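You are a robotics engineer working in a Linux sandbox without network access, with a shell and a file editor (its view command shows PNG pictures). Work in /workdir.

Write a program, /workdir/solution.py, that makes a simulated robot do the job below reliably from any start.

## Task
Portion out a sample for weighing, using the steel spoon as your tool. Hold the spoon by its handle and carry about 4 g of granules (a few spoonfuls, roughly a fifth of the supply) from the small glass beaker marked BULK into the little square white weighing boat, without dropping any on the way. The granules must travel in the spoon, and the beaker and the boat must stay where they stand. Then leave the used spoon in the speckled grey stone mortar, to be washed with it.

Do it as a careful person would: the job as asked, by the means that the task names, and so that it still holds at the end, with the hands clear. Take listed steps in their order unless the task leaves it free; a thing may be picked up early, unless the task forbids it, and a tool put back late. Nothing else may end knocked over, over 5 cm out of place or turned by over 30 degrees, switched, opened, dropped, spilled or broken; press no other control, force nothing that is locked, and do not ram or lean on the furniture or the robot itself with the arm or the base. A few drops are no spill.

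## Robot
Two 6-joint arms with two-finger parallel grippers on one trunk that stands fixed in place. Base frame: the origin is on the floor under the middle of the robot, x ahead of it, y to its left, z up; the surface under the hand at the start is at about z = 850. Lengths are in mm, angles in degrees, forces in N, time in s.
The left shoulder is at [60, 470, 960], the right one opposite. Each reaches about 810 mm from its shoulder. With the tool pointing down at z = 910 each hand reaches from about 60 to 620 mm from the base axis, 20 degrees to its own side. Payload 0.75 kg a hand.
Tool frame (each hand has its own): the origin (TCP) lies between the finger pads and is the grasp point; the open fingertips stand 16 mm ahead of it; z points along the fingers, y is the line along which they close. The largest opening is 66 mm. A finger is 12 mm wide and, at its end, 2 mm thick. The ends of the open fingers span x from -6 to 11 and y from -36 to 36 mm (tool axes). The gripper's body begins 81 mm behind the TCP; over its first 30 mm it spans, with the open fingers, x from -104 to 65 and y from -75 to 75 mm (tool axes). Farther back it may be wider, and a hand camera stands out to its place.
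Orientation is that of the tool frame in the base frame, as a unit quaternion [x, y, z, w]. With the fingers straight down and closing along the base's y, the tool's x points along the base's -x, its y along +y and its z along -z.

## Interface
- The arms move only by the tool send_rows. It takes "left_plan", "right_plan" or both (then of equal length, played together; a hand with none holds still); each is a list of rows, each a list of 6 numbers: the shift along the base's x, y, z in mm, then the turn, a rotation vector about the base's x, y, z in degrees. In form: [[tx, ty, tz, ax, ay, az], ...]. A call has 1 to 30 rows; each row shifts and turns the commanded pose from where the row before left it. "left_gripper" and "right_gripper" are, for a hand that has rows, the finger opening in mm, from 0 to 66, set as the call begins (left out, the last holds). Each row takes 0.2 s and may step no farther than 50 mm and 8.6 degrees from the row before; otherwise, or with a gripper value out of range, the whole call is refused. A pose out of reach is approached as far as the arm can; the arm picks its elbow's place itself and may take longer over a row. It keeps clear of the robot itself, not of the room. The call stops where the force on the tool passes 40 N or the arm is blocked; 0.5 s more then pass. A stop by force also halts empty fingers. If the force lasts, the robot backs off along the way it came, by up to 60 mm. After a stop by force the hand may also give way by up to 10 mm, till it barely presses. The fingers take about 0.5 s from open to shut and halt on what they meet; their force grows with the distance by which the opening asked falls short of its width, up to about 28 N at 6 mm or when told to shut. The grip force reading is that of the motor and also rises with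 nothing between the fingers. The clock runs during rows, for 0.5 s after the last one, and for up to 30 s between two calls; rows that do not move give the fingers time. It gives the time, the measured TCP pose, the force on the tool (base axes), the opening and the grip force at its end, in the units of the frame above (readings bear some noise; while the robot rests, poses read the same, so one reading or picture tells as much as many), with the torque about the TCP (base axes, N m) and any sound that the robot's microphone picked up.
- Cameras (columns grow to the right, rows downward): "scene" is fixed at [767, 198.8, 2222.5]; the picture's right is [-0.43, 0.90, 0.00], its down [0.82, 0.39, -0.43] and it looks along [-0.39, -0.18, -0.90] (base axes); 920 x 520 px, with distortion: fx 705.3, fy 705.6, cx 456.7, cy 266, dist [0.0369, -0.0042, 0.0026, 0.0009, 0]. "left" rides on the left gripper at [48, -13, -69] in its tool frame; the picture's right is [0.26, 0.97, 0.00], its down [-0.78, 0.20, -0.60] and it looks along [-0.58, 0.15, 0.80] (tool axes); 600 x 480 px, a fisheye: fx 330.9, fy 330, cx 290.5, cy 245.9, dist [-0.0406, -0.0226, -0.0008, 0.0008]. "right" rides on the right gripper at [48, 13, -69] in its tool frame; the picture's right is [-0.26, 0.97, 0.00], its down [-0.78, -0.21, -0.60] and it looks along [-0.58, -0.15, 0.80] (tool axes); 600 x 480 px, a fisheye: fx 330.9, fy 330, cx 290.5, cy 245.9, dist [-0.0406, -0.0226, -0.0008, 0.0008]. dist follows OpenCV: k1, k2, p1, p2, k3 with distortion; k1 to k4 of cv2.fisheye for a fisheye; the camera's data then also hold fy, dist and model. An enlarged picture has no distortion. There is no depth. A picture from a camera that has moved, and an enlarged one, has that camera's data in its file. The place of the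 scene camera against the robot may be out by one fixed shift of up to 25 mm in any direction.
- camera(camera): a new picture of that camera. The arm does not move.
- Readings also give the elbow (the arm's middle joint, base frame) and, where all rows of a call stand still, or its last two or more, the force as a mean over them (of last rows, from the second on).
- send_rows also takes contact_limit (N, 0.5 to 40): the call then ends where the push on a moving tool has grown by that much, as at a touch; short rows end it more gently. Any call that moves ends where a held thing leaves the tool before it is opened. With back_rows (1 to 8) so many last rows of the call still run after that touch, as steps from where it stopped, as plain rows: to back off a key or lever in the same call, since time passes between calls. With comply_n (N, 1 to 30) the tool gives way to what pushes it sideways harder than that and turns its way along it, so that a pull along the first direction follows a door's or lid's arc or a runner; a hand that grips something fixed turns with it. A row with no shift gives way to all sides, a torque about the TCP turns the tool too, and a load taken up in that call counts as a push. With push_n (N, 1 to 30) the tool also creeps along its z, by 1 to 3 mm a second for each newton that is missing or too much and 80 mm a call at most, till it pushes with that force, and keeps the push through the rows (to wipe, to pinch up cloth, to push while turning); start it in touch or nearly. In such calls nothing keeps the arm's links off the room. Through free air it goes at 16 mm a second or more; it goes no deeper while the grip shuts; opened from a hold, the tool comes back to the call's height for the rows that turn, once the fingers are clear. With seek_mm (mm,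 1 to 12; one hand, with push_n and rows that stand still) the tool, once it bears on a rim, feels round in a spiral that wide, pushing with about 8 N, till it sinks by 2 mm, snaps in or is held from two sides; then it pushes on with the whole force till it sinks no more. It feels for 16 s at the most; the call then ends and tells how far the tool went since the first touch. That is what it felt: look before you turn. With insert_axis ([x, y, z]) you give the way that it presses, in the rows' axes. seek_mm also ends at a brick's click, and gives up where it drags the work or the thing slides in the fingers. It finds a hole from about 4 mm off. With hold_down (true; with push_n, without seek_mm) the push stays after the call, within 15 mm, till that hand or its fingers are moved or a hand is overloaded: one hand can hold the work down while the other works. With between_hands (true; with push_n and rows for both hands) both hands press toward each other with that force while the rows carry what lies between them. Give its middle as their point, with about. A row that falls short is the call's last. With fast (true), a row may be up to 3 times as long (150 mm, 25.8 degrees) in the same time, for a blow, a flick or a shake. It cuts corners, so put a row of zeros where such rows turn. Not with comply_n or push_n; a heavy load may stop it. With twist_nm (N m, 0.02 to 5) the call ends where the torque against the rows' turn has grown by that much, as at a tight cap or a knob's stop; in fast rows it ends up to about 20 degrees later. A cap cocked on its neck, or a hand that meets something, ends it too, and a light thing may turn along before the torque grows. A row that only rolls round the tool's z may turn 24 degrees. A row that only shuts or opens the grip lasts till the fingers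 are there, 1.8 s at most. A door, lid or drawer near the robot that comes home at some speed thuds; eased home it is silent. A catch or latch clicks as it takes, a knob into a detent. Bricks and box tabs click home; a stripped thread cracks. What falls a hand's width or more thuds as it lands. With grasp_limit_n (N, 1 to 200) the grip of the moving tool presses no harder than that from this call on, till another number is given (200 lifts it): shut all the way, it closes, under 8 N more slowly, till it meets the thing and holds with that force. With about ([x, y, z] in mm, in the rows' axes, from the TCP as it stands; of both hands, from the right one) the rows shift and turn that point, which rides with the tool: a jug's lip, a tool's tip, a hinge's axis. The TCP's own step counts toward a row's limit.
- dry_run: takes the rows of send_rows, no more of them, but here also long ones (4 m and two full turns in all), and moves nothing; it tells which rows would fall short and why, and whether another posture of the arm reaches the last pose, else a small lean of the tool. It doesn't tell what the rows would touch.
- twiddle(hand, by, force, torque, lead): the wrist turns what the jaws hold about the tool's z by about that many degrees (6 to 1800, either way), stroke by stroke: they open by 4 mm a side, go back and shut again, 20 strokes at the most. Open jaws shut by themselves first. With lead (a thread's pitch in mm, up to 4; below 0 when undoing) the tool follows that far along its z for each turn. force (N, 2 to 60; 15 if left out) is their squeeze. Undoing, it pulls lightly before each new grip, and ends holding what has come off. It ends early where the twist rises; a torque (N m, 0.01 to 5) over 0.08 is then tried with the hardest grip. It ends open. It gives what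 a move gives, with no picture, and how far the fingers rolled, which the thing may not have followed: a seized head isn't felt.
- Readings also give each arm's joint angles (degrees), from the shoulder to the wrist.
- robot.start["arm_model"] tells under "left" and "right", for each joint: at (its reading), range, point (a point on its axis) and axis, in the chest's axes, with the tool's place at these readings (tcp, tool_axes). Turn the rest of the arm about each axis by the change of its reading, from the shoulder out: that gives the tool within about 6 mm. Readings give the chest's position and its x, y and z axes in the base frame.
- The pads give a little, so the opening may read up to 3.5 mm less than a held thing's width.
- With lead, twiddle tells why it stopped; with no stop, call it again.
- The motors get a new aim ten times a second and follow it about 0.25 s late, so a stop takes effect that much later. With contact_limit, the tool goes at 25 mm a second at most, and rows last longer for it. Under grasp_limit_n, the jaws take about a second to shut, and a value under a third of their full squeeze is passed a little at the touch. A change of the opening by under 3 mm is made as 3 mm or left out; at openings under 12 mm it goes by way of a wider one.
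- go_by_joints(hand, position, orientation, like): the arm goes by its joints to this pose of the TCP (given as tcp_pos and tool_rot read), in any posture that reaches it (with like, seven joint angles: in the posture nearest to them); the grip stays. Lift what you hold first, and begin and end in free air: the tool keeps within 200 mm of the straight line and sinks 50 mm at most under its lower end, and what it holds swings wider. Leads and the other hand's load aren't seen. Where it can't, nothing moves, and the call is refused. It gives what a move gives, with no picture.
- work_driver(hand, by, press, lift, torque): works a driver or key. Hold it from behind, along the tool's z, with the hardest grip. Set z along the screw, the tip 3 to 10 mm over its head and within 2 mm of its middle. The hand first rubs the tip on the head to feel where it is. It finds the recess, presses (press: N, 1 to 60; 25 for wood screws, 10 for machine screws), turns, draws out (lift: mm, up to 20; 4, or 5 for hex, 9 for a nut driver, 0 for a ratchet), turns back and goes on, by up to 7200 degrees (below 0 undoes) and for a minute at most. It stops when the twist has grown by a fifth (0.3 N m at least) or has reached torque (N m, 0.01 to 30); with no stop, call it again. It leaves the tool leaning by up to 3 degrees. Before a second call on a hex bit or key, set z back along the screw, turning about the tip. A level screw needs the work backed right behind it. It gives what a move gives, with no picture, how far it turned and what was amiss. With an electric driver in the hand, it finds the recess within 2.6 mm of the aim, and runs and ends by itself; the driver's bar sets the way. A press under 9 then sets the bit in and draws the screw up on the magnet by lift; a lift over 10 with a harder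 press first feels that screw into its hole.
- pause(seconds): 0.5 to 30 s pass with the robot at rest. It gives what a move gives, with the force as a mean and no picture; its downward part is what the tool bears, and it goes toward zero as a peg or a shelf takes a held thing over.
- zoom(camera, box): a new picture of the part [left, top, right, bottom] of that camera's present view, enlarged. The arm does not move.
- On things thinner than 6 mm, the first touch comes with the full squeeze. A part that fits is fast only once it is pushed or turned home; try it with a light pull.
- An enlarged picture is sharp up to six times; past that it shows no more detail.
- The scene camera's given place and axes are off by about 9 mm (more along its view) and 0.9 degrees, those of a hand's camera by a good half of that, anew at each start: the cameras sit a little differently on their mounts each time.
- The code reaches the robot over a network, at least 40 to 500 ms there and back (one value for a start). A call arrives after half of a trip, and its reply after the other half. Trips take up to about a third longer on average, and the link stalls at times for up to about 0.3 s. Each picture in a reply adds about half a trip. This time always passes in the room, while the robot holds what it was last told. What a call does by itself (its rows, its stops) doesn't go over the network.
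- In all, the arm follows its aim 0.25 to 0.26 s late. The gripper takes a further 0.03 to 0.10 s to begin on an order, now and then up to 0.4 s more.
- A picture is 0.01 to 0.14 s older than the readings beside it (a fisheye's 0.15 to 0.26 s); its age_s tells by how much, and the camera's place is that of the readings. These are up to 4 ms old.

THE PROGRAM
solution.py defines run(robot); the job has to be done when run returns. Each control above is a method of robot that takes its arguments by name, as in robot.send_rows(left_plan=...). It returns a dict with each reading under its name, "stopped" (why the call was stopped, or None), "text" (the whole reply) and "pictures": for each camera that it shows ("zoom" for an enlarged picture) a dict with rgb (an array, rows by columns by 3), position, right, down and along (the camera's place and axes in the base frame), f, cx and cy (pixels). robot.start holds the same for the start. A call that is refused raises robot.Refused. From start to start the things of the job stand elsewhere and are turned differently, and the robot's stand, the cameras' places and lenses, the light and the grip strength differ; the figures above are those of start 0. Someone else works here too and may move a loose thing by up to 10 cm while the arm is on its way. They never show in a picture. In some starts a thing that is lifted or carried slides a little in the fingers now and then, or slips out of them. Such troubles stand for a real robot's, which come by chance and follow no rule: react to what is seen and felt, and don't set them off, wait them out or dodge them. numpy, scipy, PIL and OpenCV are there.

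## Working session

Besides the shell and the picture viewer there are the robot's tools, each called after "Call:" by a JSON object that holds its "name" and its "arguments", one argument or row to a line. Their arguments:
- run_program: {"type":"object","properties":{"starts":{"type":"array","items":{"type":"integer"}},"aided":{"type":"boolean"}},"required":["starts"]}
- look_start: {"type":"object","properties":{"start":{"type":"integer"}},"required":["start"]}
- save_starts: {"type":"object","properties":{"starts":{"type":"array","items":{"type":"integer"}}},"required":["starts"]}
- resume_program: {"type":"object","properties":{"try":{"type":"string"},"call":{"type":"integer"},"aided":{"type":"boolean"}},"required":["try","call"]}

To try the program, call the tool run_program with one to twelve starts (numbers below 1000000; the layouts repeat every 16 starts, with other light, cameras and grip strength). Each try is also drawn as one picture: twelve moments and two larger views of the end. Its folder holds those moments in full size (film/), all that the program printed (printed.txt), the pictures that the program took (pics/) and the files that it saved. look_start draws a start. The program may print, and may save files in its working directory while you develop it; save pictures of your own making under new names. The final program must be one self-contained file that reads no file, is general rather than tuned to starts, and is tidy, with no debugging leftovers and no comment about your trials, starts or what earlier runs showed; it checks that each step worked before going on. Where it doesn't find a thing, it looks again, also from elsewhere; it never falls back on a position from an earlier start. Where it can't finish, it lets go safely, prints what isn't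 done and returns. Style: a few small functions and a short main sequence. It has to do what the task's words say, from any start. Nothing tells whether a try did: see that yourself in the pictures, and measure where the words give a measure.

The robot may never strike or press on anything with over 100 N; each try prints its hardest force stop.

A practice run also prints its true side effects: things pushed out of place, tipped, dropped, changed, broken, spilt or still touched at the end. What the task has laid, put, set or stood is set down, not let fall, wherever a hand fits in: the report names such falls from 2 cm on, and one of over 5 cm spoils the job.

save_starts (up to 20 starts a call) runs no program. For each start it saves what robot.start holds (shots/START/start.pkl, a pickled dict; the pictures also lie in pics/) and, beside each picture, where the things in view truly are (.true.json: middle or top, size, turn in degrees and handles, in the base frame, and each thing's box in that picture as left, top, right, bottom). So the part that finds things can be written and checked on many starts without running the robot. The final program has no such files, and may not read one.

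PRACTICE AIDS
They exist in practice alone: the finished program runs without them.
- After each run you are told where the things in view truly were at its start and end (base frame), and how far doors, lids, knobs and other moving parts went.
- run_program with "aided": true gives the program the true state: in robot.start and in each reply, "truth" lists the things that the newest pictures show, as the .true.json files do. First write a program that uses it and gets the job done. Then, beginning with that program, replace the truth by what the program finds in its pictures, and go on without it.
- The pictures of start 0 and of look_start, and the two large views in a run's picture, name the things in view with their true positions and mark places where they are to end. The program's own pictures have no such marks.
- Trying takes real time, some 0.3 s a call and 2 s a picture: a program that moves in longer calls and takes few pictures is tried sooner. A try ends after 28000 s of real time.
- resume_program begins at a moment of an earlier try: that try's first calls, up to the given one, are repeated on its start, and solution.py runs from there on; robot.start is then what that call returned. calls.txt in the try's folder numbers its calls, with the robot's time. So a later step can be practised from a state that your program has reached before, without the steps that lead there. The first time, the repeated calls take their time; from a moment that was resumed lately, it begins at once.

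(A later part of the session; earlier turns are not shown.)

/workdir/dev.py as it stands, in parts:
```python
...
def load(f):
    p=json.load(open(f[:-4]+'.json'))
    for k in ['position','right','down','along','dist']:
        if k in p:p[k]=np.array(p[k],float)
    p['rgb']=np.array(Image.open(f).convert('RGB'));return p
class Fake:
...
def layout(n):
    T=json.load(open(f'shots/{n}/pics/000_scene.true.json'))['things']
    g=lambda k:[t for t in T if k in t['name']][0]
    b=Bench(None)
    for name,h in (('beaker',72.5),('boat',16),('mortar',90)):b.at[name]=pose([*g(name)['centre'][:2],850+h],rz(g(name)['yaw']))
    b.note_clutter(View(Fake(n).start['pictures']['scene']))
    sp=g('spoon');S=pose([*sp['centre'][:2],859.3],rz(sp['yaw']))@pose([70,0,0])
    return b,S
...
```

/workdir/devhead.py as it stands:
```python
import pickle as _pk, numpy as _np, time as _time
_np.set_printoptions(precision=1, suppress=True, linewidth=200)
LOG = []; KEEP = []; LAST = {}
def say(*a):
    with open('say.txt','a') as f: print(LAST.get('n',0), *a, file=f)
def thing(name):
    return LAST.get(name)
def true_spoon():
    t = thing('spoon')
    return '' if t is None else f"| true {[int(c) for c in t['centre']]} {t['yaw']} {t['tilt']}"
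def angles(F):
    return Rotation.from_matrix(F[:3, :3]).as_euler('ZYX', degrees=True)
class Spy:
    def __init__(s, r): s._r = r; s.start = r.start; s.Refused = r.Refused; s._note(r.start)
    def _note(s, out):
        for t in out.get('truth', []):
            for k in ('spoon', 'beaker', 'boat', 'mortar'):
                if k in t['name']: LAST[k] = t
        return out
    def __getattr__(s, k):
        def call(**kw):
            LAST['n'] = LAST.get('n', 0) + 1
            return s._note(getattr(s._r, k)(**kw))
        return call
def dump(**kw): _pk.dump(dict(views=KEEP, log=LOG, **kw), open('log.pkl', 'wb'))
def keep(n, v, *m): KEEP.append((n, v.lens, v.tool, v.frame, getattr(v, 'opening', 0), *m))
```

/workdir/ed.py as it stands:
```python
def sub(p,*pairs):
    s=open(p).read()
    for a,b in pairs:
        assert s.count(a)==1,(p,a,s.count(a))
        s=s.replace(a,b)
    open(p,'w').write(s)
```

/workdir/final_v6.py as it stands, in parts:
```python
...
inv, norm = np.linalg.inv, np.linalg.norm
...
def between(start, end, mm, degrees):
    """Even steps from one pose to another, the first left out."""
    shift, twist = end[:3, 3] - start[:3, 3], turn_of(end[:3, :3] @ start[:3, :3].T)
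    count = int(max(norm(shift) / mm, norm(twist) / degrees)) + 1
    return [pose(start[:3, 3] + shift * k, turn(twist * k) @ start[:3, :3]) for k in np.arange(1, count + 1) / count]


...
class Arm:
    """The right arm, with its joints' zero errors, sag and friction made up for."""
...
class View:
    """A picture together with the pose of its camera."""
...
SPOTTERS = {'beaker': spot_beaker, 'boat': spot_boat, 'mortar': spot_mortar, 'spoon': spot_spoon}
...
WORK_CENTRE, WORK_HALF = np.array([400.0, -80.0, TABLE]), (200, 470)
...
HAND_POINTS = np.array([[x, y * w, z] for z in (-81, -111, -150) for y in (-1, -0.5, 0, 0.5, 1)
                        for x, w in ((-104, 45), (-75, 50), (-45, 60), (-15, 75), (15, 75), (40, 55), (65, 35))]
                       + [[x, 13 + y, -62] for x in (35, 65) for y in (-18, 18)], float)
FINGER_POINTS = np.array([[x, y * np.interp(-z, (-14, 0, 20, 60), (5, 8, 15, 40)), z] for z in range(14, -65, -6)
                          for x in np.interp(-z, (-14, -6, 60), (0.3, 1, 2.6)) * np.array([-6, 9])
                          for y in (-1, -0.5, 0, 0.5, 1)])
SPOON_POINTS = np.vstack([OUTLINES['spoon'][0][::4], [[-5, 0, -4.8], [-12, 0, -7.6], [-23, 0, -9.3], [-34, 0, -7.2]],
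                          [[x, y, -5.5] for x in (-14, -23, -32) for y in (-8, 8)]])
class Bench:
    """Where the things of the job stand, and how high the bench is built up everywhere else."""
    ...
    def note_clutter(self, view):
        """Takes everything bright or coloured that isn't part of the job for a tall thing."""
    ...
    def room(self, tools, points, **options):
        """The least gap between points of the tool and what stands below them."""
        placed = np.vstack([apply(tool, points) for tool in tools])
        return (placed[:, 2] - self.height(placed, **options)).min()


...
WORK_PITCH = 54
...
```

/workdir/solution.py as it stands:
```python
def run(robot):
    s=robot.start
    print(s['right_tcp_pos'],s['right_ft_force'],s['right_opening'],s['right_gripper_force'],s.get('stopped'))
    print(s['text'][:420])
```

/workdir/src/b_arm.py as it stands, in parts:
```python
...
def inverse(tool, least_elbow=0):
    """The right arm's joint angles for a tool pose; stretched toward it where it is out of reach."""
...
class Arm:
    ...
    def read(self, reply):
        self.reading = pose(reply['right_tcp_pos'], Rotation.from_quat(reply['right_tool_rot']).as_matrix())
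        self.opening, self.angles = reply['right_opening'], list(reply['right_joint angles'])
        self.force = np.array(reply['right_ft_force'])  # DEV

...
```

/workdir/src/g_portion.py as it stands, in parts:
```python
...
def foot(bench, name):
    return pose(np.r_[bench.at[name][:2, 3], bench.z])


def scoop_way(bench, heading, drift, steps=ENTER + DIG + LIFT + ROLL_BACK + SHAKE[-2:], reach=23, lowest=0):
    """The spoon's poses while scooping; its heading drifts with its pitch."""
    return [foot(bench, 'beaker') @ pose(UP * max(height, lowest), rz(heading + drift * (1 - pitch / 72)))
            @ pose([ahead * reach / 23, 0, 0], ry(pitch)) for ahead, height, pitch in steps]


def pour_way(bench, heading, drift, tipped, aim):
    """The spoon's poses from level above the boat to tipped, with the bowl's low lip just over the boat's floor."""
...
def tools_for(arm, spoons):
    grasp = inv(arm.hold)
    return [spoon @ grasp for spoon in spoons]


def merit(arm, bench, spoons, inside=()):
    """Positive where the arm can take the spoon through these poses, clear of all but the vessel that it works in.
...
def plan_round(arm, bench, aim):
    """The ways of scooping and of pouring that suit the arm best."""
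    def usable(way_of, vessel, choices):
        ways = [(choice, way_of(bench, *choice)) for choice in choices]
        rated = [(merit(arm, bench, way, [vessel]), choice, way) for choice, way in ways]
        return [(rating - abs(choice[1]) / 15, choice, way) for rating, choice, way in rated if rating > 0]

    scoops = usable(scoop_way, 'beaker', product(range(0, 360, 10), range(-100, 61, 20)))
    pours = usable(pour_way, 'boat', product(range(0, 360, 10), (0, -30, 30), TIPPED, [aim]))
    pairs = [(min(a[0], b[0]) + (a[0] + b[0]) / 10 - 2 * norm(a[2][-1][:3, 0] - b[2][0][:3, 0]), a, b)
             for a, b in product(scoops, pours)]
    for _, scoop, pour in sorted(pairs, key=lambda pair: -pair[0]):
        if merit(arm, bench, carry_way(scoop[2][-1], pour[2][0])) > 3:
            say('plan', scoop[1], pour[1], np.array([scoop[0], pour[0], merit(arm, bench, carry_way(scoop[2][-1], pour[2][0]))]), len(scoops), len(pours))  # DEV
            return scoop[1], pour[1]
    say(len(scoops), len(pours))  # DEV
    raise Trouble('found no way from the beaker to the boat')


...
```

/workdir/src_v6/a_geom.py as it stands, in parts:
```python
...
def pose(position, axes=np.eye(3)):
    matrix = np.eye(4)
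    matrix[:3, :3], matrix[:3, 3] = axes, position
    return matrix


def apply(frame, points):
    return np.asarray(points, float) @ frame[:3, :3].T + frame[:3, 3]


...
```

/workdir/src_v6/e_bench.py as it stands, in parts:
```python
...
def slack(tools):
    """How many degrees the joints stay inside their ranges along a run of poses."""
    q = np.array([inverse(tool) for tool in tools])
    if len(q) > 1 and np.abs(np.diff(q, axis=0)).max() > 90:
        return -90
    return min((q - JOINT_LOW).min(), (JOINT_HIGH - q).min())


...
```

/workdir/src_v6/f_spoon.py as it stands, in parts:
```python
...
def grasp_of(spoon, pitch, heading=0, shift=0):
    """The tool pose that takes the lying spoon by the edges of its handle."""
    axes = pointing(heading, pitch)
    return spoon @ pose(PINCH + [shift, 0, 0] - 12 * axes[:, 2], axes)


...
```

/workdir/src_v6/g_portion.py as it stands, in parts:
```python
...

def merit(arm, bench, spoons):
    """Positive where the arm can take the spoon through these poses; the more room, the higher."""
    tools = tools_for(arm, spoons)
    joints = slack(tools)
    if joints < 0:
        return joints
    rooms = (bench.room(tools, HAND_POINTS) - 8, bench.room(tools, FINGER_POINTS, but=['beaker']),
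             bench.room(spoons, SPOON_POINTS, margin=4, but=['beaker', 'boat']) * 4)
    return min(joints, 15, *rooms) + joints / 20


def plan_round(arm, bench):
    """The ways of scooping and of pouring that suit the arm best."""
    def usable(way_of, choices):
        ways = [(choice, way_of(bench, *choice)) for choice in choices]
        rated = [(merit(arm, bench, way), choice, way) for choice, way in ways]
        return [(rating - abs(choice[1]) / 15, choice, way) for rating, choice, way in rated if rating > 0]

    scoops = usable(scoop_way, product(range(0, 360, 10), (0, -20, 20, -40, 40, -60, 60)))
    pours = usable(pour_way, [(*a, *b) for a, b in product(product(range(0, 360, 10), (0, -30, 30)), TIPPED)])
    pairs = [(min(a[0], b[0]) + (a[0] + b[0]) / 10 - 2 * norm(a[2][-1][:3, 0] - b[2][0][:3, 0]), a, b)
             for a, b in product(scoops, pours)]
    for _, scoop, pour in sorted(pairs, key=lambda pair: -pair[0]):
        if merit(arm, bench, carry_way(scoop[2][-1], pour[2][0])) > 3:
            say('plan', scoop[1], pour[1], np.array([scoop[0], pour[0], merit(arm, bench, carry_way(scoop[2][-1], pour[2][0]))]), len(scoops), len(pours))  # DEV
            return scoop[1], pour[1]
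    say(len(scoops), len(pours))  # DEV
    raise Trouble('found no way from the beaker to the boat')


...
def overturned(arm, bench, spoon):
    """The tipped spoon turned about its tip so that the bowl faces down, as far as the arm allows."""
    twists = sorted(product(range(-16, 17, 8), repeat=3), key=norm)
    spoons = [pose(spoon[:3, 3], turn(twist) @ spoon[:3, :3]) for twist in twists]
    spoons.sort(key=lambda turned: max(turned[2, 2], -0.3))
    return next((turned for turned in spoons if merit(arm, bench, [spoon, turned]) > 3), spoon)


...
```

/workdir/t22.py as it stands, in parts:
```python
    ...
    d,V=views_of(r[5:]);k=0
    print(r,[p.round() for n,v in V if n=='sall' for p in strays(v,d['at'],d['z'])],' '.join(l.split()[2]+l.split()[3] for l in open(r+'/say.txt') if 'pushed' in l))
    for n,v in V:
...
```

```bash
cd /workdir && cat > t40.py <<'E'
exec(open('dev.py').read())
b,S=layout(9);arm=Arm(Fake(0));arm.hold=inv(grasp_of(np.eye(4),WORK_PITCH))
print(json.dumps({k:v for k,v in Fake(0).start['arm_model']['right'].items() if k!='joints'})[:100] if isinstance(Fake(0).start['arm_model']['right'],dict) else '')
m=Fake(0).start['arm_model']['right'];J=m['joints'] if 'joints' in m else m
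print([j['range'] for j in J] if isinstance(J,list) else J)
for P in ((440,-68),(462,-72),(475,-54),(494,-36)):
    b.at['beaker'][:2,3]=P;res=[]
    for h,d in product(range(0,360,10),range(-140,141,20)):
        way=scoop_way(b,h,d);T=tools_for(arm,way);q=np.array([inverse(t) for t in T])
        res.append((slack(T),h,d,(q-JOINT_LOW).min(0).round(),(JOINT_HIGH-q).min(0).round(),round(merit(arm,b,way,['beaker']),1),q[:,2].argmin(),q[:,4].argmax(),q[:,4].argmin()))
    res.sort(key=lambda r:-r[0]);print(P,norm(P-SHOULDER[:2]).round())
    for r in res[:3]:print('   ',round(r[0],1),*r[1:])
E
python t40.py
```

```text
{"at": [37.23, -6.43, 0.0, 84.41, -0.13, 102.53, 37.14], "range": [[-175.0, 175.0], [-104.0, 70.0], 
{'at': [37.23, -6.43, 0.0, 84.41, -0.13, 102.53, 37.14], 'range': [[-175.0, 175.0], [-104.0, 70.0], [0.0, 0.0], [2.0, 178.0], [-175.0, 175.0], [-105.0, 126.0], [-175.0, 175.0]], 'point': [[60.0, -470.0, -48.1], [60.0, -470.0, 0.0], [60.0, -470.0, 0.0], [80.4, -454.5, 304.8], [236.1, -336.2, 346.4], [314.0, -277.0, 367.3], [313.4, -277.7, 262.5]], 'axis': [[0.0, 0.0, 1.0], [-0.605, 0.7962, 0.0], [0.0, 0.0, 0.0], [-0.605, 0.7962, 0.0], [0.7788, 0.5917, 0.2083], [-0.6046, 0.7965, -0.0021], [-0.0057, -0.007, -1.0]], 'slides': [False, False, False, False, False, False, False], 'tcp': [312.9, -278.4, 167.5], 'tool_axes': [[-1.0, -0.0002, 0.0049], [-0.0002, 1.0, -0.007], [-0.0049, -0.007, -1.0]]}
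(440, -68) 553.0
    7.5 160 -60 [ 84.  77.   7. 129.  34. 229.] [64. 21. 47. 81. 21. 72.] 7.9 2 2 21
    7.5 170 -80 [ 87.  70.   7. 129.  16. 220.] [65. 21. 35. 56. 21. 67.] 7.9 2 2 21
    6.8 150 -40 [ 80.  87.   7. 129.  51. 233.] [64. 20. 63. 96. 21. 76.] 7.1 3 2 21
(462, -72) 566.0
    -11.8 280 80 [ 96.  72. -12.  60.  17.  67.] [ 56.  11.  39. 130.  12. 223.] -11.8 2 2 21
    -11.8 290 60 [ 96.  80. -12.  84.  35.  72.] [ 53.  11.  51. 129.  12. 231.] -11.8 2 2 21
    -11.8 300 40 [ 95.  90. -12.  97.  53.  76.] [ 50.  11.  68. 129.  12. 235.] -11.8 2 2 21
(475, -54) 588.0
    -16.8 0 -60 [ 99. 118. -17. 114.  96.  40.] [ 58.  -7. 149. 136. -14. 232.] -16.8 0 21 14
    -16.8 0 -40 [ 99. 109. -17. 107.  83.  40.] [ 53.  -7. 126. 136.  -9. 247.] -16.8 0 5 14
    -16.8 0 -20 [ 99.  97. -17. 107.  68.  40.] [ 50.   1. 101. 136.  -9. 243.] -16.8 3 5 19
(494, -36) 614.0
    -16.8 0 -60 [ 99. 119. -17. 114.  95.  40.] [ 58.  -7. 149. 136. -13. 232.] -16.8 0 21 14
    -16.8 0 -40 [ 99. 118. -17. 107.  93.  40.] [ 54.  -7. 149. 136.  -8. 248.] -16.8 0 5 15
    -16.8 0 -20 [ 99. 105. -17. 106.  72.  40.] [ 51.   0. 114. 136.  -8. 250.] -16.8 2 5 19
```

```bash
cd /workdir && cat > t41.py <<'E'
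exec(open('dev.py').read())
b,S=layout(9);arm=Arm(Fake(0));nominal=inv(grasp_of(np.eye(4),WORK_PITCH));arm.hold=nominal
def way_of(heading,drift,p0,steps=ENTER+DIG+LIFT+ROLL_BACK+SHAKE[-2:]):
    f=(lambda p:1-p/72) if p0==0 else (lambda p:min((72-p)/(72-p0),1))
    return [foot(b,'beaker')@pose(UP*h,rz(heading+drift*f(p)))@pose([a,0,0],ry(p)) for a,h,p in steps]
u=np.array([380,402.]);u/=norm(u)
def best(p0,D):
    return max((slack(tools_for(arm,way_of(h,d,p0))),h,d) for h,d in product(range(110,200,10),D))
for d in (553,565,580,595,610):
    b.at['beaker'][:2,3]=SHOULDER[:2]+u*d
    print(d,[(p0,D[-1],np.round(best(p0,D),0).tolist()) for p0,D in ((0,(-40,-60)),(30,(-40,)),(30,(-60,)),(30,(-80,)),(40,(-60,)),(40,(-80,)))])
b.at['beaker'][:2,3]=SHOULDER[:2]+u*553
for slide,dip in product((-14,-7,0,5),(-12,-6,0,6,12)):
    arm.hold=nominal@pose(PINCH+[-slide,0,0],ry(dip))@pose(-PINCH)
    off=inv(grasp_of(np.eye(4),WORK_PITCH)@arm.hold)
    print(round((apply(off,PINCH)-PINCH)[0]),dip,np.round(best(0,(-40,-60)),0),np.round(best(30,(-40,-60)),0),end=' | ' if dip<12 else '\n')
E
python t41.py
```

```text
553 [(0, -60, [8.0, 160.0, -60.0]), (30, -40, [8.0, 160.0, -40.0]), (30, -60, [9.0, 170.0, -60.0]), (30, -80, [13.0, 190.0, -80.0]), (40, -60, [10.0, 180.0, -60.0]), (40, -80, [10.0, 190.0, -80.0])]
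565 [(0, -60, [-6.0, 160.0, -60.0]), (30, -40, [-5.0, 160.0, -40.0]), (30, -60, [-3.0, 170.0, -60.0]), (30, -80, [3.0, 190.0, -80.0]), (40, -60, [-2.0, 180.0, -60.0]), (40, -80, [-2.0, 190.0, -80.0])]
580 [(0, -60, [-17.0, 190.0, -40.0]), (30, -40, [-17.0, 190.0, -40.0]), (30, -60, [-17.0, 190.0, -60.0]), (30, -80, [-17.0, 190.0, -80.0]), (40, -60, [-17.0, 190.0, -60.0]), (40, -80, [-17.0, 190.0, -80.0])]
595 [(0, -60, [-17.0, 190.0, -40.0]), (30, -40, [-17.0, 190.0, -40.0]), (30, -60, [-17.0, 190.0, -60.0]), (30, -80, [-17.0, 190.0, -80.0]), (40, -60, [-17.0, 190.0, -60.0]), (40, -80, [-17.0, 190.0, -80.0])]
610 [(0, -60, [-17.0, 190.0, -40.0]), (30, -40, [-17.0, 190.0, -40.0]), (30, -60, [-17.0, 190.0, -60.0]), (30, -80, [-17.0, 190.0, -80.0]), (40, -60, [-17.0, 190.0, -60.0]), (40, -80, [-17.0, 190.0, -80.0])]
-14 -12 [  5. 150. -60.] [ 10. 170. -60.] | -14 -6 [  5. 160. -60.] [  9. 170. -60.] | -14 0 [  4. 160. -60.] [  6. 180. -60.] | -14 6 [ -1. 140. -40.] [  1. 140. -60.] | -14 12 [ -1. 140. -40.] [  1. 150. -60.]
-7 -12 [  7. 150. -60.] [ 10. 170. -60.] | -7 -6 [  6. 160. -60.] [ 11. 170. -60.] | -7 0 [  6. 160. -60.] [  8. 180. -60.] | -7 6 [  1. 140. -40.] [  2. 140. -60.] | -7 12 [  1. 140. -40.] [  3. 140. -40.]
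0 -12 [  9. 150. -60.] [ 11. 170. -60.] | 0 -6 [  8. 160. -60.] [ 13. 170. -60.] | 0 0 [  8. 160. -60.] [  9. 170. -60.] | 0 6 [  4. 160. -60.] [  4. 180. -60.] | 0 12 [  3. 140. -40.] [  5. 140. -40.]
5 -12 [ 10. 150. -60.] [ 11. 170. -60.] | 5 -6 [  9. 160. -60.] [ 14. 170. -60.] | 5 0 [  9. 160. -60.] [ 11. 170. -60.] | 5 6 [  6. 160. -60.] [  7. 180. -60.] | 5 12 [  4. 140. -40.] [  6. 140. -40.]
```

```bash
cd /workdir && python - <<'E'
from ed import sub
sub('src/g_portion.py',("range(-100, 61, 20)))","range(-60, 61, 20)))"))
import glob,re
for r in sorted(glob.glob('runs/0[3-7]*_start*')):
    n=int(r.split('start')[1])
    if n%16 in (8,9,15,4,1):
        try:L=[l for l in open(r+'/say.txt') if ' plan ' in l]
        except:continue
        if L:print(r[5:],n%16,len(L),'|',L[0].strip()[:90],'| min',min(float(re.findall(r'\[\s*([-\d.]+)',l)[0]) for l in L),min(float(re.findall(r'\[\s*[-\d.]+\s+([-\d.]+)',l)[0]) for l in L))
E
```

```text
030_start111 15 6 | 74 plan (110, 0) (100, 0, 70, -90) [15.9 15.9 16.1] 51 43 | min 15.8 15.9
031_start105 9 6 | 79 plan (150, -40) (110, 0, 80, -90) [ 3.4 16.4 16.9] 13 59 | min 3.4 16.3
046_start127 15 5 | 77 plan (110, 0) (100, 0, 80, -90) [16.  15.9 16.2] 48 48 | min 15.9 15.9
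046_start129 1 4 | 71 plan (140, -20) (120, 0, 80, -90) [13.3 16.  16.7] 29 65 | min 13.3 15.8
046_start132 4 4 | 77 plan (120, -20) (110, 0, 80, -90) [14.8 15.8 15.9] 24 46 | min 14.8 15.8
046_start136 8 6 | 49 plan (140, -20) (100, 0, 80, -90) [ 8.6 16.6 16.5] 16 83 | min 8.6 14.0
046_start137 9 6 | 71 plan (150, -40) (110, 0, 80, -90) [ 5.7 16.4 16.9] 15 64 | min 5.7 14.4
049_start129 1 2 | 74 plan (130, 0) (120, 0, 80, -90) [15.9 15.8 16.4] 32 68 | min 15.9 15.8
050_start136 8 5 | 78 plan (140, -20) (100, 0, 80, -90) [ 8.  16.6 16.5] 17 81 | min 8.0 16.6
050_start137 9 7 | 75 plan (150, -40) (110, 0, 80, -90) [ 2.4 16.5 16.9] 14 59 | min 2.4 16.2
051_start1 1 4 | 48 plan (130, 0) (110, 0, 80, -90) [15.9 16.3 16.5] 32 68 | min 15.8 15.8
051_start4 4 5 | 73 plan (140, 0) (110, 0, 80, -90) [15.9 15.9 16.1] 23 45 | min 15.1 15.8
059_start143 15 6 | 82 plan (110, 0) (100, 0, 70, -90) [15.9 15.8 16. ] 49 49 | min 15.8 15.8
059_start145 1 5 | 48 plan (130, 0) (120, 0, 80, -90) [15.8 15.9 16.4] 30 72 | min 15.8 15.7
072_start143 15 4 | 77 plan (110, 0) (100, 0, 70, -90) [15.9 15.9 16.1] 48 51 | min 15.8 15.9
072_start148 4 4 | 72 plan (120, -20) (110, 0, 80, -90) [14.8 15.8 16. ] 18 45 | min 14.8 15.8
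072_start153 9 3 | 77 plan (150, -40) (110, 0, 80, -90) [ 4.6 16.4 16.9] 11 71 | min 4.6 16.3
072_start161 1 4 | 48 plan (140, -20) (120, 0, 80, -90) [14.6 15.9 16.7] 26 71 | min 14.6 15.8
074_start105 9 4 | 85 plan (150, -40) (110, 0, 80, -90) [ 1.9 16.5 16.9] 13 60 | min 1.9 16.2
```

```bash
cd /workdir && cp src_v6/g_portion.py src_v6/j_main.py src/ && python - <<'E'
from ed import sub
sub('src/g_portion.py',
('''def merit(arm, bench, spoons):
    """Positive where the arm can take the spoon through these poses; the more room, the higher."""''',
'''def merit(arm, bench, spoons, inside=None):
    """Positive where the arm can take the spoon through these poses, clear of all but the vessel that it works in.
    The more room, the higher. Pouring needs a wider margin, as its aim varies."""'''),
('''    rooms = (bench.room(tools, HAND_POINTS) - 8, bench.room(tools, FINGER_POINTS, but=['beaker']),
             bench.room(spoons, SPOON_POINTS, margin=4, but=['beaker', 'boat']) * 4)''',
'''    rooms = (bench.room(tools, HAND_POINTS) - 8, bench.room(tools, FINGER_POINTS, but=[inside]),
             bench.room(spoons, SPOON_POINTS, margin=18 if inside == 'boat' else 6, but=[inside]) * 4)'''),
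("def usable(way_of, choices):","def usable(way_of, vessel, choices):"),
("rated = [(merit(arm, bench, way), choice","rated = [(merit(arm, bench, way, vessel), choice"),
("usable(scoop_way, product(","usable(scoop_way, 'beaker', product("),
("usable(pour_way, [","usable(pour_way, 'boat', ["),
("if merit(arm, bench, [spoon, turned]) > 3)","if merit(arm, bench, [spoon, turned], 'boat') > 3)"))
import glob,re
n=f=0
for r in sorted(glob.glob('runs/0[3-7]*_start*')):
    try:H=[int(re.findall(r'\((\d+)',l)[0]) for l in open(r+'/say.txt') if ' plan ' in l]
    except:continue
    n+=len(H)>1
    if any(90<abs(a-b)<270 for a,b in zip(H,H[1:])):print(r,H)
print(n)
E
cat > t42.py <<'E'
exec(open('dev.py').read())
from multiprocessing import Pool
OLD={};exec(open('/workdir/final_v6.py').read(),OLD)
say=lambda *a:None
def gap(arm,b,pour):
    way=pour_way(b,*pour);way=[s for a,c in zip(way,way[1:]) for s in between(a,c,5,5)]
    P=np.vstack([apply(s,SPOON_POINTS) for s in way]+[apply(t,np.vstack([FINGER_POINTS,HAND_POINTS])) for t in tools_for(arm,way)])
    r=norm(P[:,:2]-b.at['beaker'][:2,3],axis=1)-28;return np.hypot(np.maximum(r,0),np.maximum(P[:,2]-922.5,0)).min()
def one(r):
    n=int(r.split('start')[1]);t,S=layout(n%16);b=Bench(None);v=View(load(r+'/pics/003_scene.png'))
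    for k in ('beaker','boat','mortar'):b.at[k]=SPOTTERS[k](v,WORK_CENTRE,WORK_HALF)[1]
    b.shift=np.mean([(t.at[k]-b.at[k])[:3,3] for k in ('beaker','boat')],0);b.at=t.at;b.note_clutter(v)
    arm=Arm(Fake(0));arm.hold=inv(grasp_of(np.eye(4),WORK_PITCH));out=[]
    for f in (OLD['plan_round'],plan_round):
        try:s,p=f(arm,b);out.append((s,p,round(gap(arm,b,p)),round(float(merit(arm,b,pour_way(b,*p),'boat')),1),round(float(merit(arm,b,scoop_way(b,*s),'beaker')),1)))
        except Exception as e:out.append(str(e))
    return n,out
with Pool(2) as p:R=p.map(one,sorted(r for k in ('073','080','085','087') for r in glob.glob(f'runs/{k}_*')))
for n,o in sorted(R,key=lambda x:x[0]%16):
    if o[0]!=o[1]:print(n%16,n,*o)
print(len(R),min(o[1][2] for n,o in R),min(o[1][3] for n,o in R),min(o[1][4] for n,o in R))
E
time python t42.py
```

```text
runs/046_start128 [330, 340, 320, 100, 100, 100]
runs/046_start132 [120, 320, 120, 120]
runs/050_start128 [330, 90, 100, 100, 160]
runs/052_start16 [100, 340, 90, 100, 90, 100]
runs/059_start141 [310, 130, 130, 130, 130, 130, 130, 130]
runs/059_start144 [340, 100, 100, 90, 90]
runs/072_start149 [110, 310, 300, 300]
runs/074_start208 [340, 90, 100, 160]
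54multiprocessing.pool.RemoteTraceback: 
"""
Traceback (most recent call last):
  File "/workdir/t42.py", line 10, in one
    n=int(r.split('start')[1]);t,S=layout(n%16);b=Bench(None);v=View(load(r+'/pics/003_scene.png'))
                                                                     ~~~~^^^^^^^^^^^^^^^^^^^^^^^^^
  File "<string>", line 7, in load
FileNotFoundError: [Errno 2] No such file or directory: 'runs/073_start209/pics/003_scene.json'
"""

The above exception was the direct cause of the following exception:

Traceback (most recent call last):
  File "/workdir/t42.py", line 18, in <module>
    with Pool(2) as p:R=p.map(one,sorted(r for k in ('073','080','085','087') for r in glob.glob(f'runs/{k}_*')))
                        ~~~~~^^^^^^^^^^^^^^^^^^^^^^^^^^^^^^^^^^^^^^^^^^^^^^^^^^^^^^^^^^^^^^^^^^^^^^^^^^^^^^^^^^^^
FileNotFoundError: [Errno 2] No such file or directory: 'runs/073_start209/pics/003_scene.json'

real	0m32.802s
user	0m54.871s
sys	0m0.956s
```

```bash
cd /workdir && ls && cat t42.py && diff -r src src_v6
```

```text
b0.py
b1.py
b2.py
b3.py
b4.py
b5.py
bench_pic.py
build.py
cal.pkl
cal2.pkl
dev.py
devdump.py
devend.py
devhead.py
devscoop.py
ed.py
exp1.py
exp10.py
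exp11.py
exp12.py
exp13.py
exp14.py
exp15.py
exp16.py
exp17.py
exp18.py
exp2.py
exp3.py
exp4.py
exp5.py
exp6.py
exp7.py
exp8.py
exp9.py
fin.py
fin2.py
fin3.py
fin4.py
final_v3.py
final_v4.py
final_v5.py
final_v6.py
go.sh
inj1.py
inj2.py
inj3.py
inj4.py
inj5.py
lib0.py
lib1.py
mk.py
mont.py
pics
rep.py
runs
shots
show.py
show2.py
solution.py
src
src_v1
src_v2
src_v3
src_v4
src_v5
src_v6
start0
t.py
t10.py
t11.py
t12.py
t13.py
t14.py
t15.py
t16.py
t17.py
t18.py
t19.py
t2.py
t20.py
t21.py
t22.py
t23.py
t24.py
t25.py
t26.py
t27.py
t28.py
t29.py
t3.py
t30.py
t31.py
t32.py
t33.py
t34.py
t35.py
t36.py
t37.py
t38.py
t39.py
t4.py
t40.py
t41.py
t42.py
t5.py
t6.py
t7.py
t8.py
t9.py
tips.py
tools.py
v
vis0.py
when.py
x.py
yl.py
exec(open('dev.py').read())
from multiprocessing import Pool
OLD={};exec(open('/workdir/final_v6.py').read(),OLD)
say=lambda *a:None
def gap(arm,b,pour):
    way=pour_way(b,*pour);way=[s for a,c in zip(way,way[1:]) for s in between(a,c,5,5)]
    P=np.vstack([apply(s,SPOON_POINTS) for s in way]+[apply(t,np.vstack([FINGER_POINTS,HAND_POINTS])) for t in tools_for(arm,way)])
    r=norm(P[:,:2]-b.at['beaker'][:2,3],axis=1)-28;return np.hypot(np.maximum(r,0),np.maximum(P[:,2]-922.5,0)).min()
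def one(r):
    n=int(r.split('start')[1]);t,S=layout(n%16);b=Bench(None);v=View(load(r+'/pics/003_scene.png'))
    for k in ('beaker','boat','mortar'):b.at[k]=SPOTTERS[k](v,WORK_CENTRE,WORK_HALF)[1]
    b.shift=np.mean([(t.at[k]-b.at[k])[:3,3] for k in ('beaker','boat')],0);b.at=t.at;b.note_clutter(v)
    arm=Arm(Fake(0));arm.hold=inv(grasp_of(np.eye(4),WORK_PITCH));out=[]
    for f in (OLD['plan_round'],plan_round):
        try:s,p=f(arm,b);out.append((s,p,round(gap(arm,b,p)),round(float(merit(arm,b,pour_way(b,*p),'boat')),1),round(float(merit(arm,b,scoop_way(b,*s),'beaker')),1)))
        except Exception as e:out.append(str(e))
    return n,out
with Pool(2) as p:R=p.map(one,sorted(r for k in ('073','080','085','087') for r in glob.glob(f'runs/{k}_*')))
for n,o in sorted(R,key=lambda x:x[0]%16):
    if o[0]!=o[1]:print(n%16,n,*o)
print(len(R),min(o[1][2] for n,o in R),min(o[1][3] for n,o in R),min(o[1][4] for n,o in R))
diff -r src/g_portion.py src_v6/g_portion.py
52,54c52,53
< def merit(arm, bench, spoons, inside=None):
<     """Positive where the arm can take the spoon through these poses, clear of all but the vessel that it works in.
<     The more room, the higher. Pouring needs a wider margin, as its aim varies."""
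---
> def merit(arm, bench, spoons):
>     """Positive where the arm can take the spoon through these poses; the more room, the higher."""
59,60c58,59
<     rooms = (bench.room(tools, HAND_POINTS) - 8, bench.room(tools, FINGER_POINTS, but=[inside]),
<              bench.room(spoons, SPOON_POINTS, margin=18 if inside == 'boat' else 6, but=[inside]) * 4)
---
>     rooms = (bench.room(tools, HAND_POINTS) - 8, bench.room(tools, FINGER_POINTS, but=['beaker']),
>              bench.room(spoons, SPOON_POINTS, margin=4, but=['beaker', 'boat']) * 4)
66c65
<     def usable(way_of, vessel, choices):
---
>     def usable(way_of, choices):
68c67
<         rated = [(merit(arm, bench, way, vessel), choice, way) for choice, way in ways]
---
>         rated = [(merit(arm, bench, way), choice, way) for choice, way in ways]
71,72c70,71
<     scoops = usable(scoop_way, 'beaker', product(range(0, 360, 10), (0, -20, 20, -40, 40, -60, 60)))
<     pours = usable(pour_way, 'boat', [(*a, *b) for a, b in product(product(range(0, 360, 10), (0, -30, 30)), TIPPED)])
---
>     scoops = usable(scoop_way, product(range(0, 360, 10), (0, -20, 20, -40, 40, -60, 60)))
>     pours = usable(pour_way, [(*a, *b) for a, b in product(product(range(0, 360, 10), (0, -30, 30)), TIPPED)])
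112c111
<     return next((turned for turned in spoons if merit(arm, bench, [spoon, turned], 'boat') > 3), spoon)
---
>     return next((turned for turned in spoons if merit(arm, bench, [spoon, turned]) > 3), spoon)
```

```bash
cd /workdir && cp final_v6.py solution.py && sed -i "s#load(r+'/pics/003_scene.png')#load(sorted(glob.glob(r+'/pics/*scene.png'))[1])#" t42.py && time timeout 560 python t42.py 2>&1 | tail -50
```

```text
1 209 ((130, 0), (120, 0, 80, -90), 11, 1.5, 15.8) ((130, 0), (110, 0, 80, -90), 24, 16.5, 15.8)
1 225 ((130, 0), (120, 0, 80, -90), 11, 1.5, 15.8) ((130, 0), (110, 0, 80, -90), 24, 16.5, 15.8)
1 241 ((130, 0), (120, 0, 80, -90), 11, 1.5, 15.8) ((130, 0), (110, 0, 80, -90), 24, 16.5, 15.8)
1 257 ((130, 0), (120, 0, 80, -90), 11, 1.5, 15.8) ((130, 0), (110, 0, 80, -90), 24, 16.5, 15.8)
6 214 ((110, 0), (110, 0, 80, -90), 7, -35.6, 15.9) ((120, 0), (100, 0, 80, -90), 25, 16.6, 16.2)
6 230 ((110, 0), (110, 0, 80, -90), 7, -35.6, 15.9) ((120, 0), (100, 0, 80, -90), 25, 16.6, 16.2)
6 246 ((110, 0), (110, 0, 80, -90), 7, -35.6, 15.9) ((120, 0), (100, 0, 80, -90), 25, 16.6, 16.2)
6 262 ((110, 0), (110, 0, 80, -90), 7, -35.6, 15.9) ((120, 0), (100, 0, 80, -90), 25, 16.6, 16.2)
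11 219 ((120, 0), (120, -30, 80, -90), 16, 13.1, 16.4) ((130, 0), (130, -30, 80, -90), 28, 16.1, 16.0)
11 251 ((120, 0), (120, -30, 80, -90), 16, 13.1, 16.4) ((130, 0), (130, -30, 80, -90), 28, 16.1, 16.0)
48 21 12.5 7.1
real	1m5.292s
user	2m6.199s
sys	0m2.102s
```

```bash
cd /workdir && wc -l src/* && cat src/g_portion.py
```

```text
   71 src/a_geom.py
  174 src/b_arm.py
  137 src/c_vision.py
  123 src/d_fit.py
  212 src/e_bench.py
  146 src/f_spoon.py
  138 src/g_portion.py
   55 src/h_heap.py
   83 src/i_mortar.py
   79 src/j_main.py
 1218 total


BOWL, BOWL_HALF, CARRY = np.array([-22.0, 0, 0]), np.array([22, 14.4]), 104.0
# The tip's way through the beaker: ahead of its axis, above the bench, and the spoon's pitch.
ENTER = [(16, CARRY, 0), (14, 84, 14), (11, 68, 36), (6, 54, 56), (2, 42, 68)]
DIG = [(0, 22, 72), (0, 8, 72), (11, 8, 65), (17.5, 9, 60), (21, 12, 57), (23, 20, 52)]
LIFT = [(23, 28, 46.5), (23, 36, 40.5), (23, 44, 34), (23, 52, 26.5), (23, 60, 18),
        (19, 64.5, 18), (15, 70, 17), (14, 77, 10), (14, 86, 2)]
# Tipped back, the load rolls into the bowl; tipped ahead and lightly shaken, what is loose drops back into the beaker.
ROLL_BACK = [(14, 98, -9), (14, 113, -23)]
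SHAKE = [(8, 101, -12), (2, 91, 0)] + [(2, 87, 9), (2, 95, 9)] * 3 + [(2, 87, 9), (10, CARRY, 0)]
# The way down into the boat: the height above the lowest place, the pitch, and how far the tipping has got.
POUR = [(CARRY - 29, 0, 0), (18, 4, 0), (0, 14, 0), (0, 14, 0.2), (0, 14, 0.4), (0, 14, 0.7), (0, 14, 1)]
# Pitches and rolls at which the bowl is empty.
TIPPED = list(product((60, 70, 80), (90, -90)))


def foot(bench, name):
    return pose(np.r_[bench.at[name][:2, 3], bench.z])


def scoop_way(bench, heading, drift, steps=ENTER + DIG + LIFT + ROLL_BACK + SHAKE[-2:], reach=23, lowest=0):
    """The spoon's poses while scooping; its heading drifts with its pitch."""
    return [foot(bench, 'beaker') @ pose(UP * max(height, lowest), rz(heading + drift * (1 - pitch / 72)))
            @ pose([ahead * reach / 23, 0, 0], ry(pitch)) for ahead, height, pitch in steps]


def pour_way(bench, heading, drift, pitch, roll, aim=(0, 0, 0)):
    """The spoon's poses from level above the boat to tipped, with the bowl's low lip just over the boat's floor."""
    way = []
    for above, dip, part in POUR:
        axes = rz(heading + drift * part) @ ry(dip + (pitch - dip) * part) @ rx(roll * part)
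        down = -axes[2, :2] * BOWL_HALF
        lip = BOWL + [8, 0, 0] + np.r_[down * BOWL_HALF * (0.7, 1.3), 0] / np.hypot(norm(down), 6)
        spoon = pose(aim - axes @ lip, axes)
        points = apply(spoon, SPOON_POINTS)
        floor = np.interp(norm(points[:, :2], axis=1), (14, 23), (12, 21))
        way.append(foot(bench, 'boat') @ raised(spoon, above + aim[2] + (floor - points[:, 2]).max()))
    return way


def carry_way(start, end):
    """Poses of the spoon from one to another, with its bowl on a straight line."""
    return [step @ pose(-BOWL) for step in between(start @ pose(BOWL), end @ pose(BOWL), 20, 8)]


def tools_for(arm, spoons):
    grasp = inv(arm.hold)
    return [spoon @ grasp for spoon in spoons]


def merit(arm, bench, spoons, inside=None):
    """Positive where the arm can take the spoon through these poses, clear of all but the vessel that it works in.
    The more room, the higher. Pouring needs a wider margin, as its aim varies."""
    tools = tools_for(arm, spoons)
    joints = slack(tools)
    if joints < 0:
        return joints
    rooms = (bench.room(tools, HAND_POINTS) - 8, bench.room(tools, FINGER_POINTS, but=[inside]),
             bench.room(spoons, SPOON_POINTS, margin=18 if inside == 'boat' else 6, but=[inside]) * 4)
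    return min(joints, 15, *rooms) + joints / 20


def plan_round(arm, bench):
    """The ways of scooping and of pouring that suit the arm best."""
    def usable(way_of, vessel, choices):
        ways = [(choice, way_of(bench, *choice)) for choice in choices]
        rated = [(merit(arm, bench, way, vessel), choice, way) for choice, way in ways]
        return [(rating - abs(choice[1]) / 15, choice, way) for rating, choice, way in rated if rating > 0]

    scoops = usable(scoop_way, 'beaker', product(range(0, 360, 10), (0, -20, 20, -40, 40, -60, 60)))
    pours = usable(pour_way, 'boat', [(*a, *b) for a, b in product(product(range(0, 360, 10), (0, -30, 30)), TIPPED)])
    pairs = [(min(a[0], b[0]) + (a[0] + b[0]) / 10 - 2 * norm(a[2][-1][:3, 0] - b[2][0][:3, 0]), a, b)
             for a, b in product(scoops, pours)]
    for _, scoop, pour in sorted(pairs, key=lambda pair: -pair[0]):
        if merit(arm, bench, carry_way(scoop[2][-1], pour[2][0])) > 3:
            say('plan', scoop[1], pour[1], np.array([scoop[0], pour[0], merit(arm, bench, carry_way(scoop[2][-1], pour[2][0]))]), len(scoops), len(pours))  # DEV
            return scoop[1], pour[1]
    say(len(scoops), len(pours))  # DEV
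    raise Trouble('found no way from the beaker to the boat')


def scoop(arm, bench, plan, reach, lowest):
    """Takes a spoonful along the beaker's far wall and lets it settle. Returns how far that pushed the beaker."""
    def way(steps):
        return tools_for(arm, scoop_way(bench, *plan, steps, reach, lowest))

    locate(arm, bench, 'beaker', way(ENTER)[0])
    before = bench.at['beaker']
    check_hold(arm)
    arm.line(way(ENTER), mm=8, degrees=5)
    arm.settle(way(ENTER)[-1])
    if measure_place(arm, bench, 'beaker') is None:
        arm.line(way(ENTER)[::-1], mm=8, degrees=5)
        raise Trouble('the spoon is not in the beaker')
    misses = []
    for steps in (DIG[:2], DIG[2:4], DIG[4:], LIFT[:3], LIFT[3:7], LIFT[7:]):
        arm.line(way(steps), mm=4, degrees=3)
        misses.append(rz(-plan[0]) @ ((arm.tool - way(steps)[-1]) @ arm.hold)[:3, 3])  # DEV
    say('misses', *misses)  # DEV
    for steps in (ROLL_BACK, SHAKE):
        arm.line(way(steps), mm=6, degrees=3, rest=2)
    measure_place(arm, bench, 'beaker')
    return (rz(-plan[0]) @ (bench.at['beaker'] - before)[:3, 3])[0]


def overturned(arm, bench, spoon):
    """The tipped spoon turned about its tip so that the bowl faces down, as far as the arm allows."""
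    twists = sorted(product(range(-16, 17, 8), repeat=3), key=norm)
    spoons = [pose(spoon[:3, 3], turn(twist) @ spoon[:3, :3]) for twist in twists]
    spoons.sort(key=lambda turned: max(turned[2, 2], -0.3))
    return next((turned for turned in spoons if merit(arm, bench, [spoon, turned], 'boat') > 3), spoon)


def deliver(arm, bench, plan, aim):
    """Carries the spoonful level to the boat and tips it in; False where the boat isn't there."""
    def way():
        return pour_way(bench, *plan, aim)

    arm.line(tools_for(arm, carry_way(forward(arm.goal) @ arm.hold, way()[0])), mm=8, degrees=3, rest=2)
    check_hold(arm)
    if measure_place(arm, bench, 'boat') is None:
        return False
    tools = tools_for(arm, way())
    arm.line(tools[:2], mm=6, degrees=3)
    arm.line(tools[2:3], mm=4, degrees=3)
    arm.line(tools[3:], mm=3, degrees=4, rest=3)
    lifted = raised(way()[-1], 12)
    arm.line(tools_for(arm, [lifted, overturned(arm, bench, lifted)]), mm=5, degrees=5, rest=3)
    say('over', np.degrees(np.arccos((arm.tool @ arm.hold)[2, 2])).round())  # DEV
    arm.line([raised(tool, 25) for tool in tools[:1:-1]] + tools[:1], mm=12)
    return True


def put_back(arm, bench, plan):
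    """Tips what the spoon holds back into the beaker."""
    way = scoop_way(bench, *plan, ENTER)
    arm.line(tools_for(arm, carry_way(forward(arm.goal) @ arm.hold, way[0]) + way + way[::-1]), mm=8, degrees=4)
```

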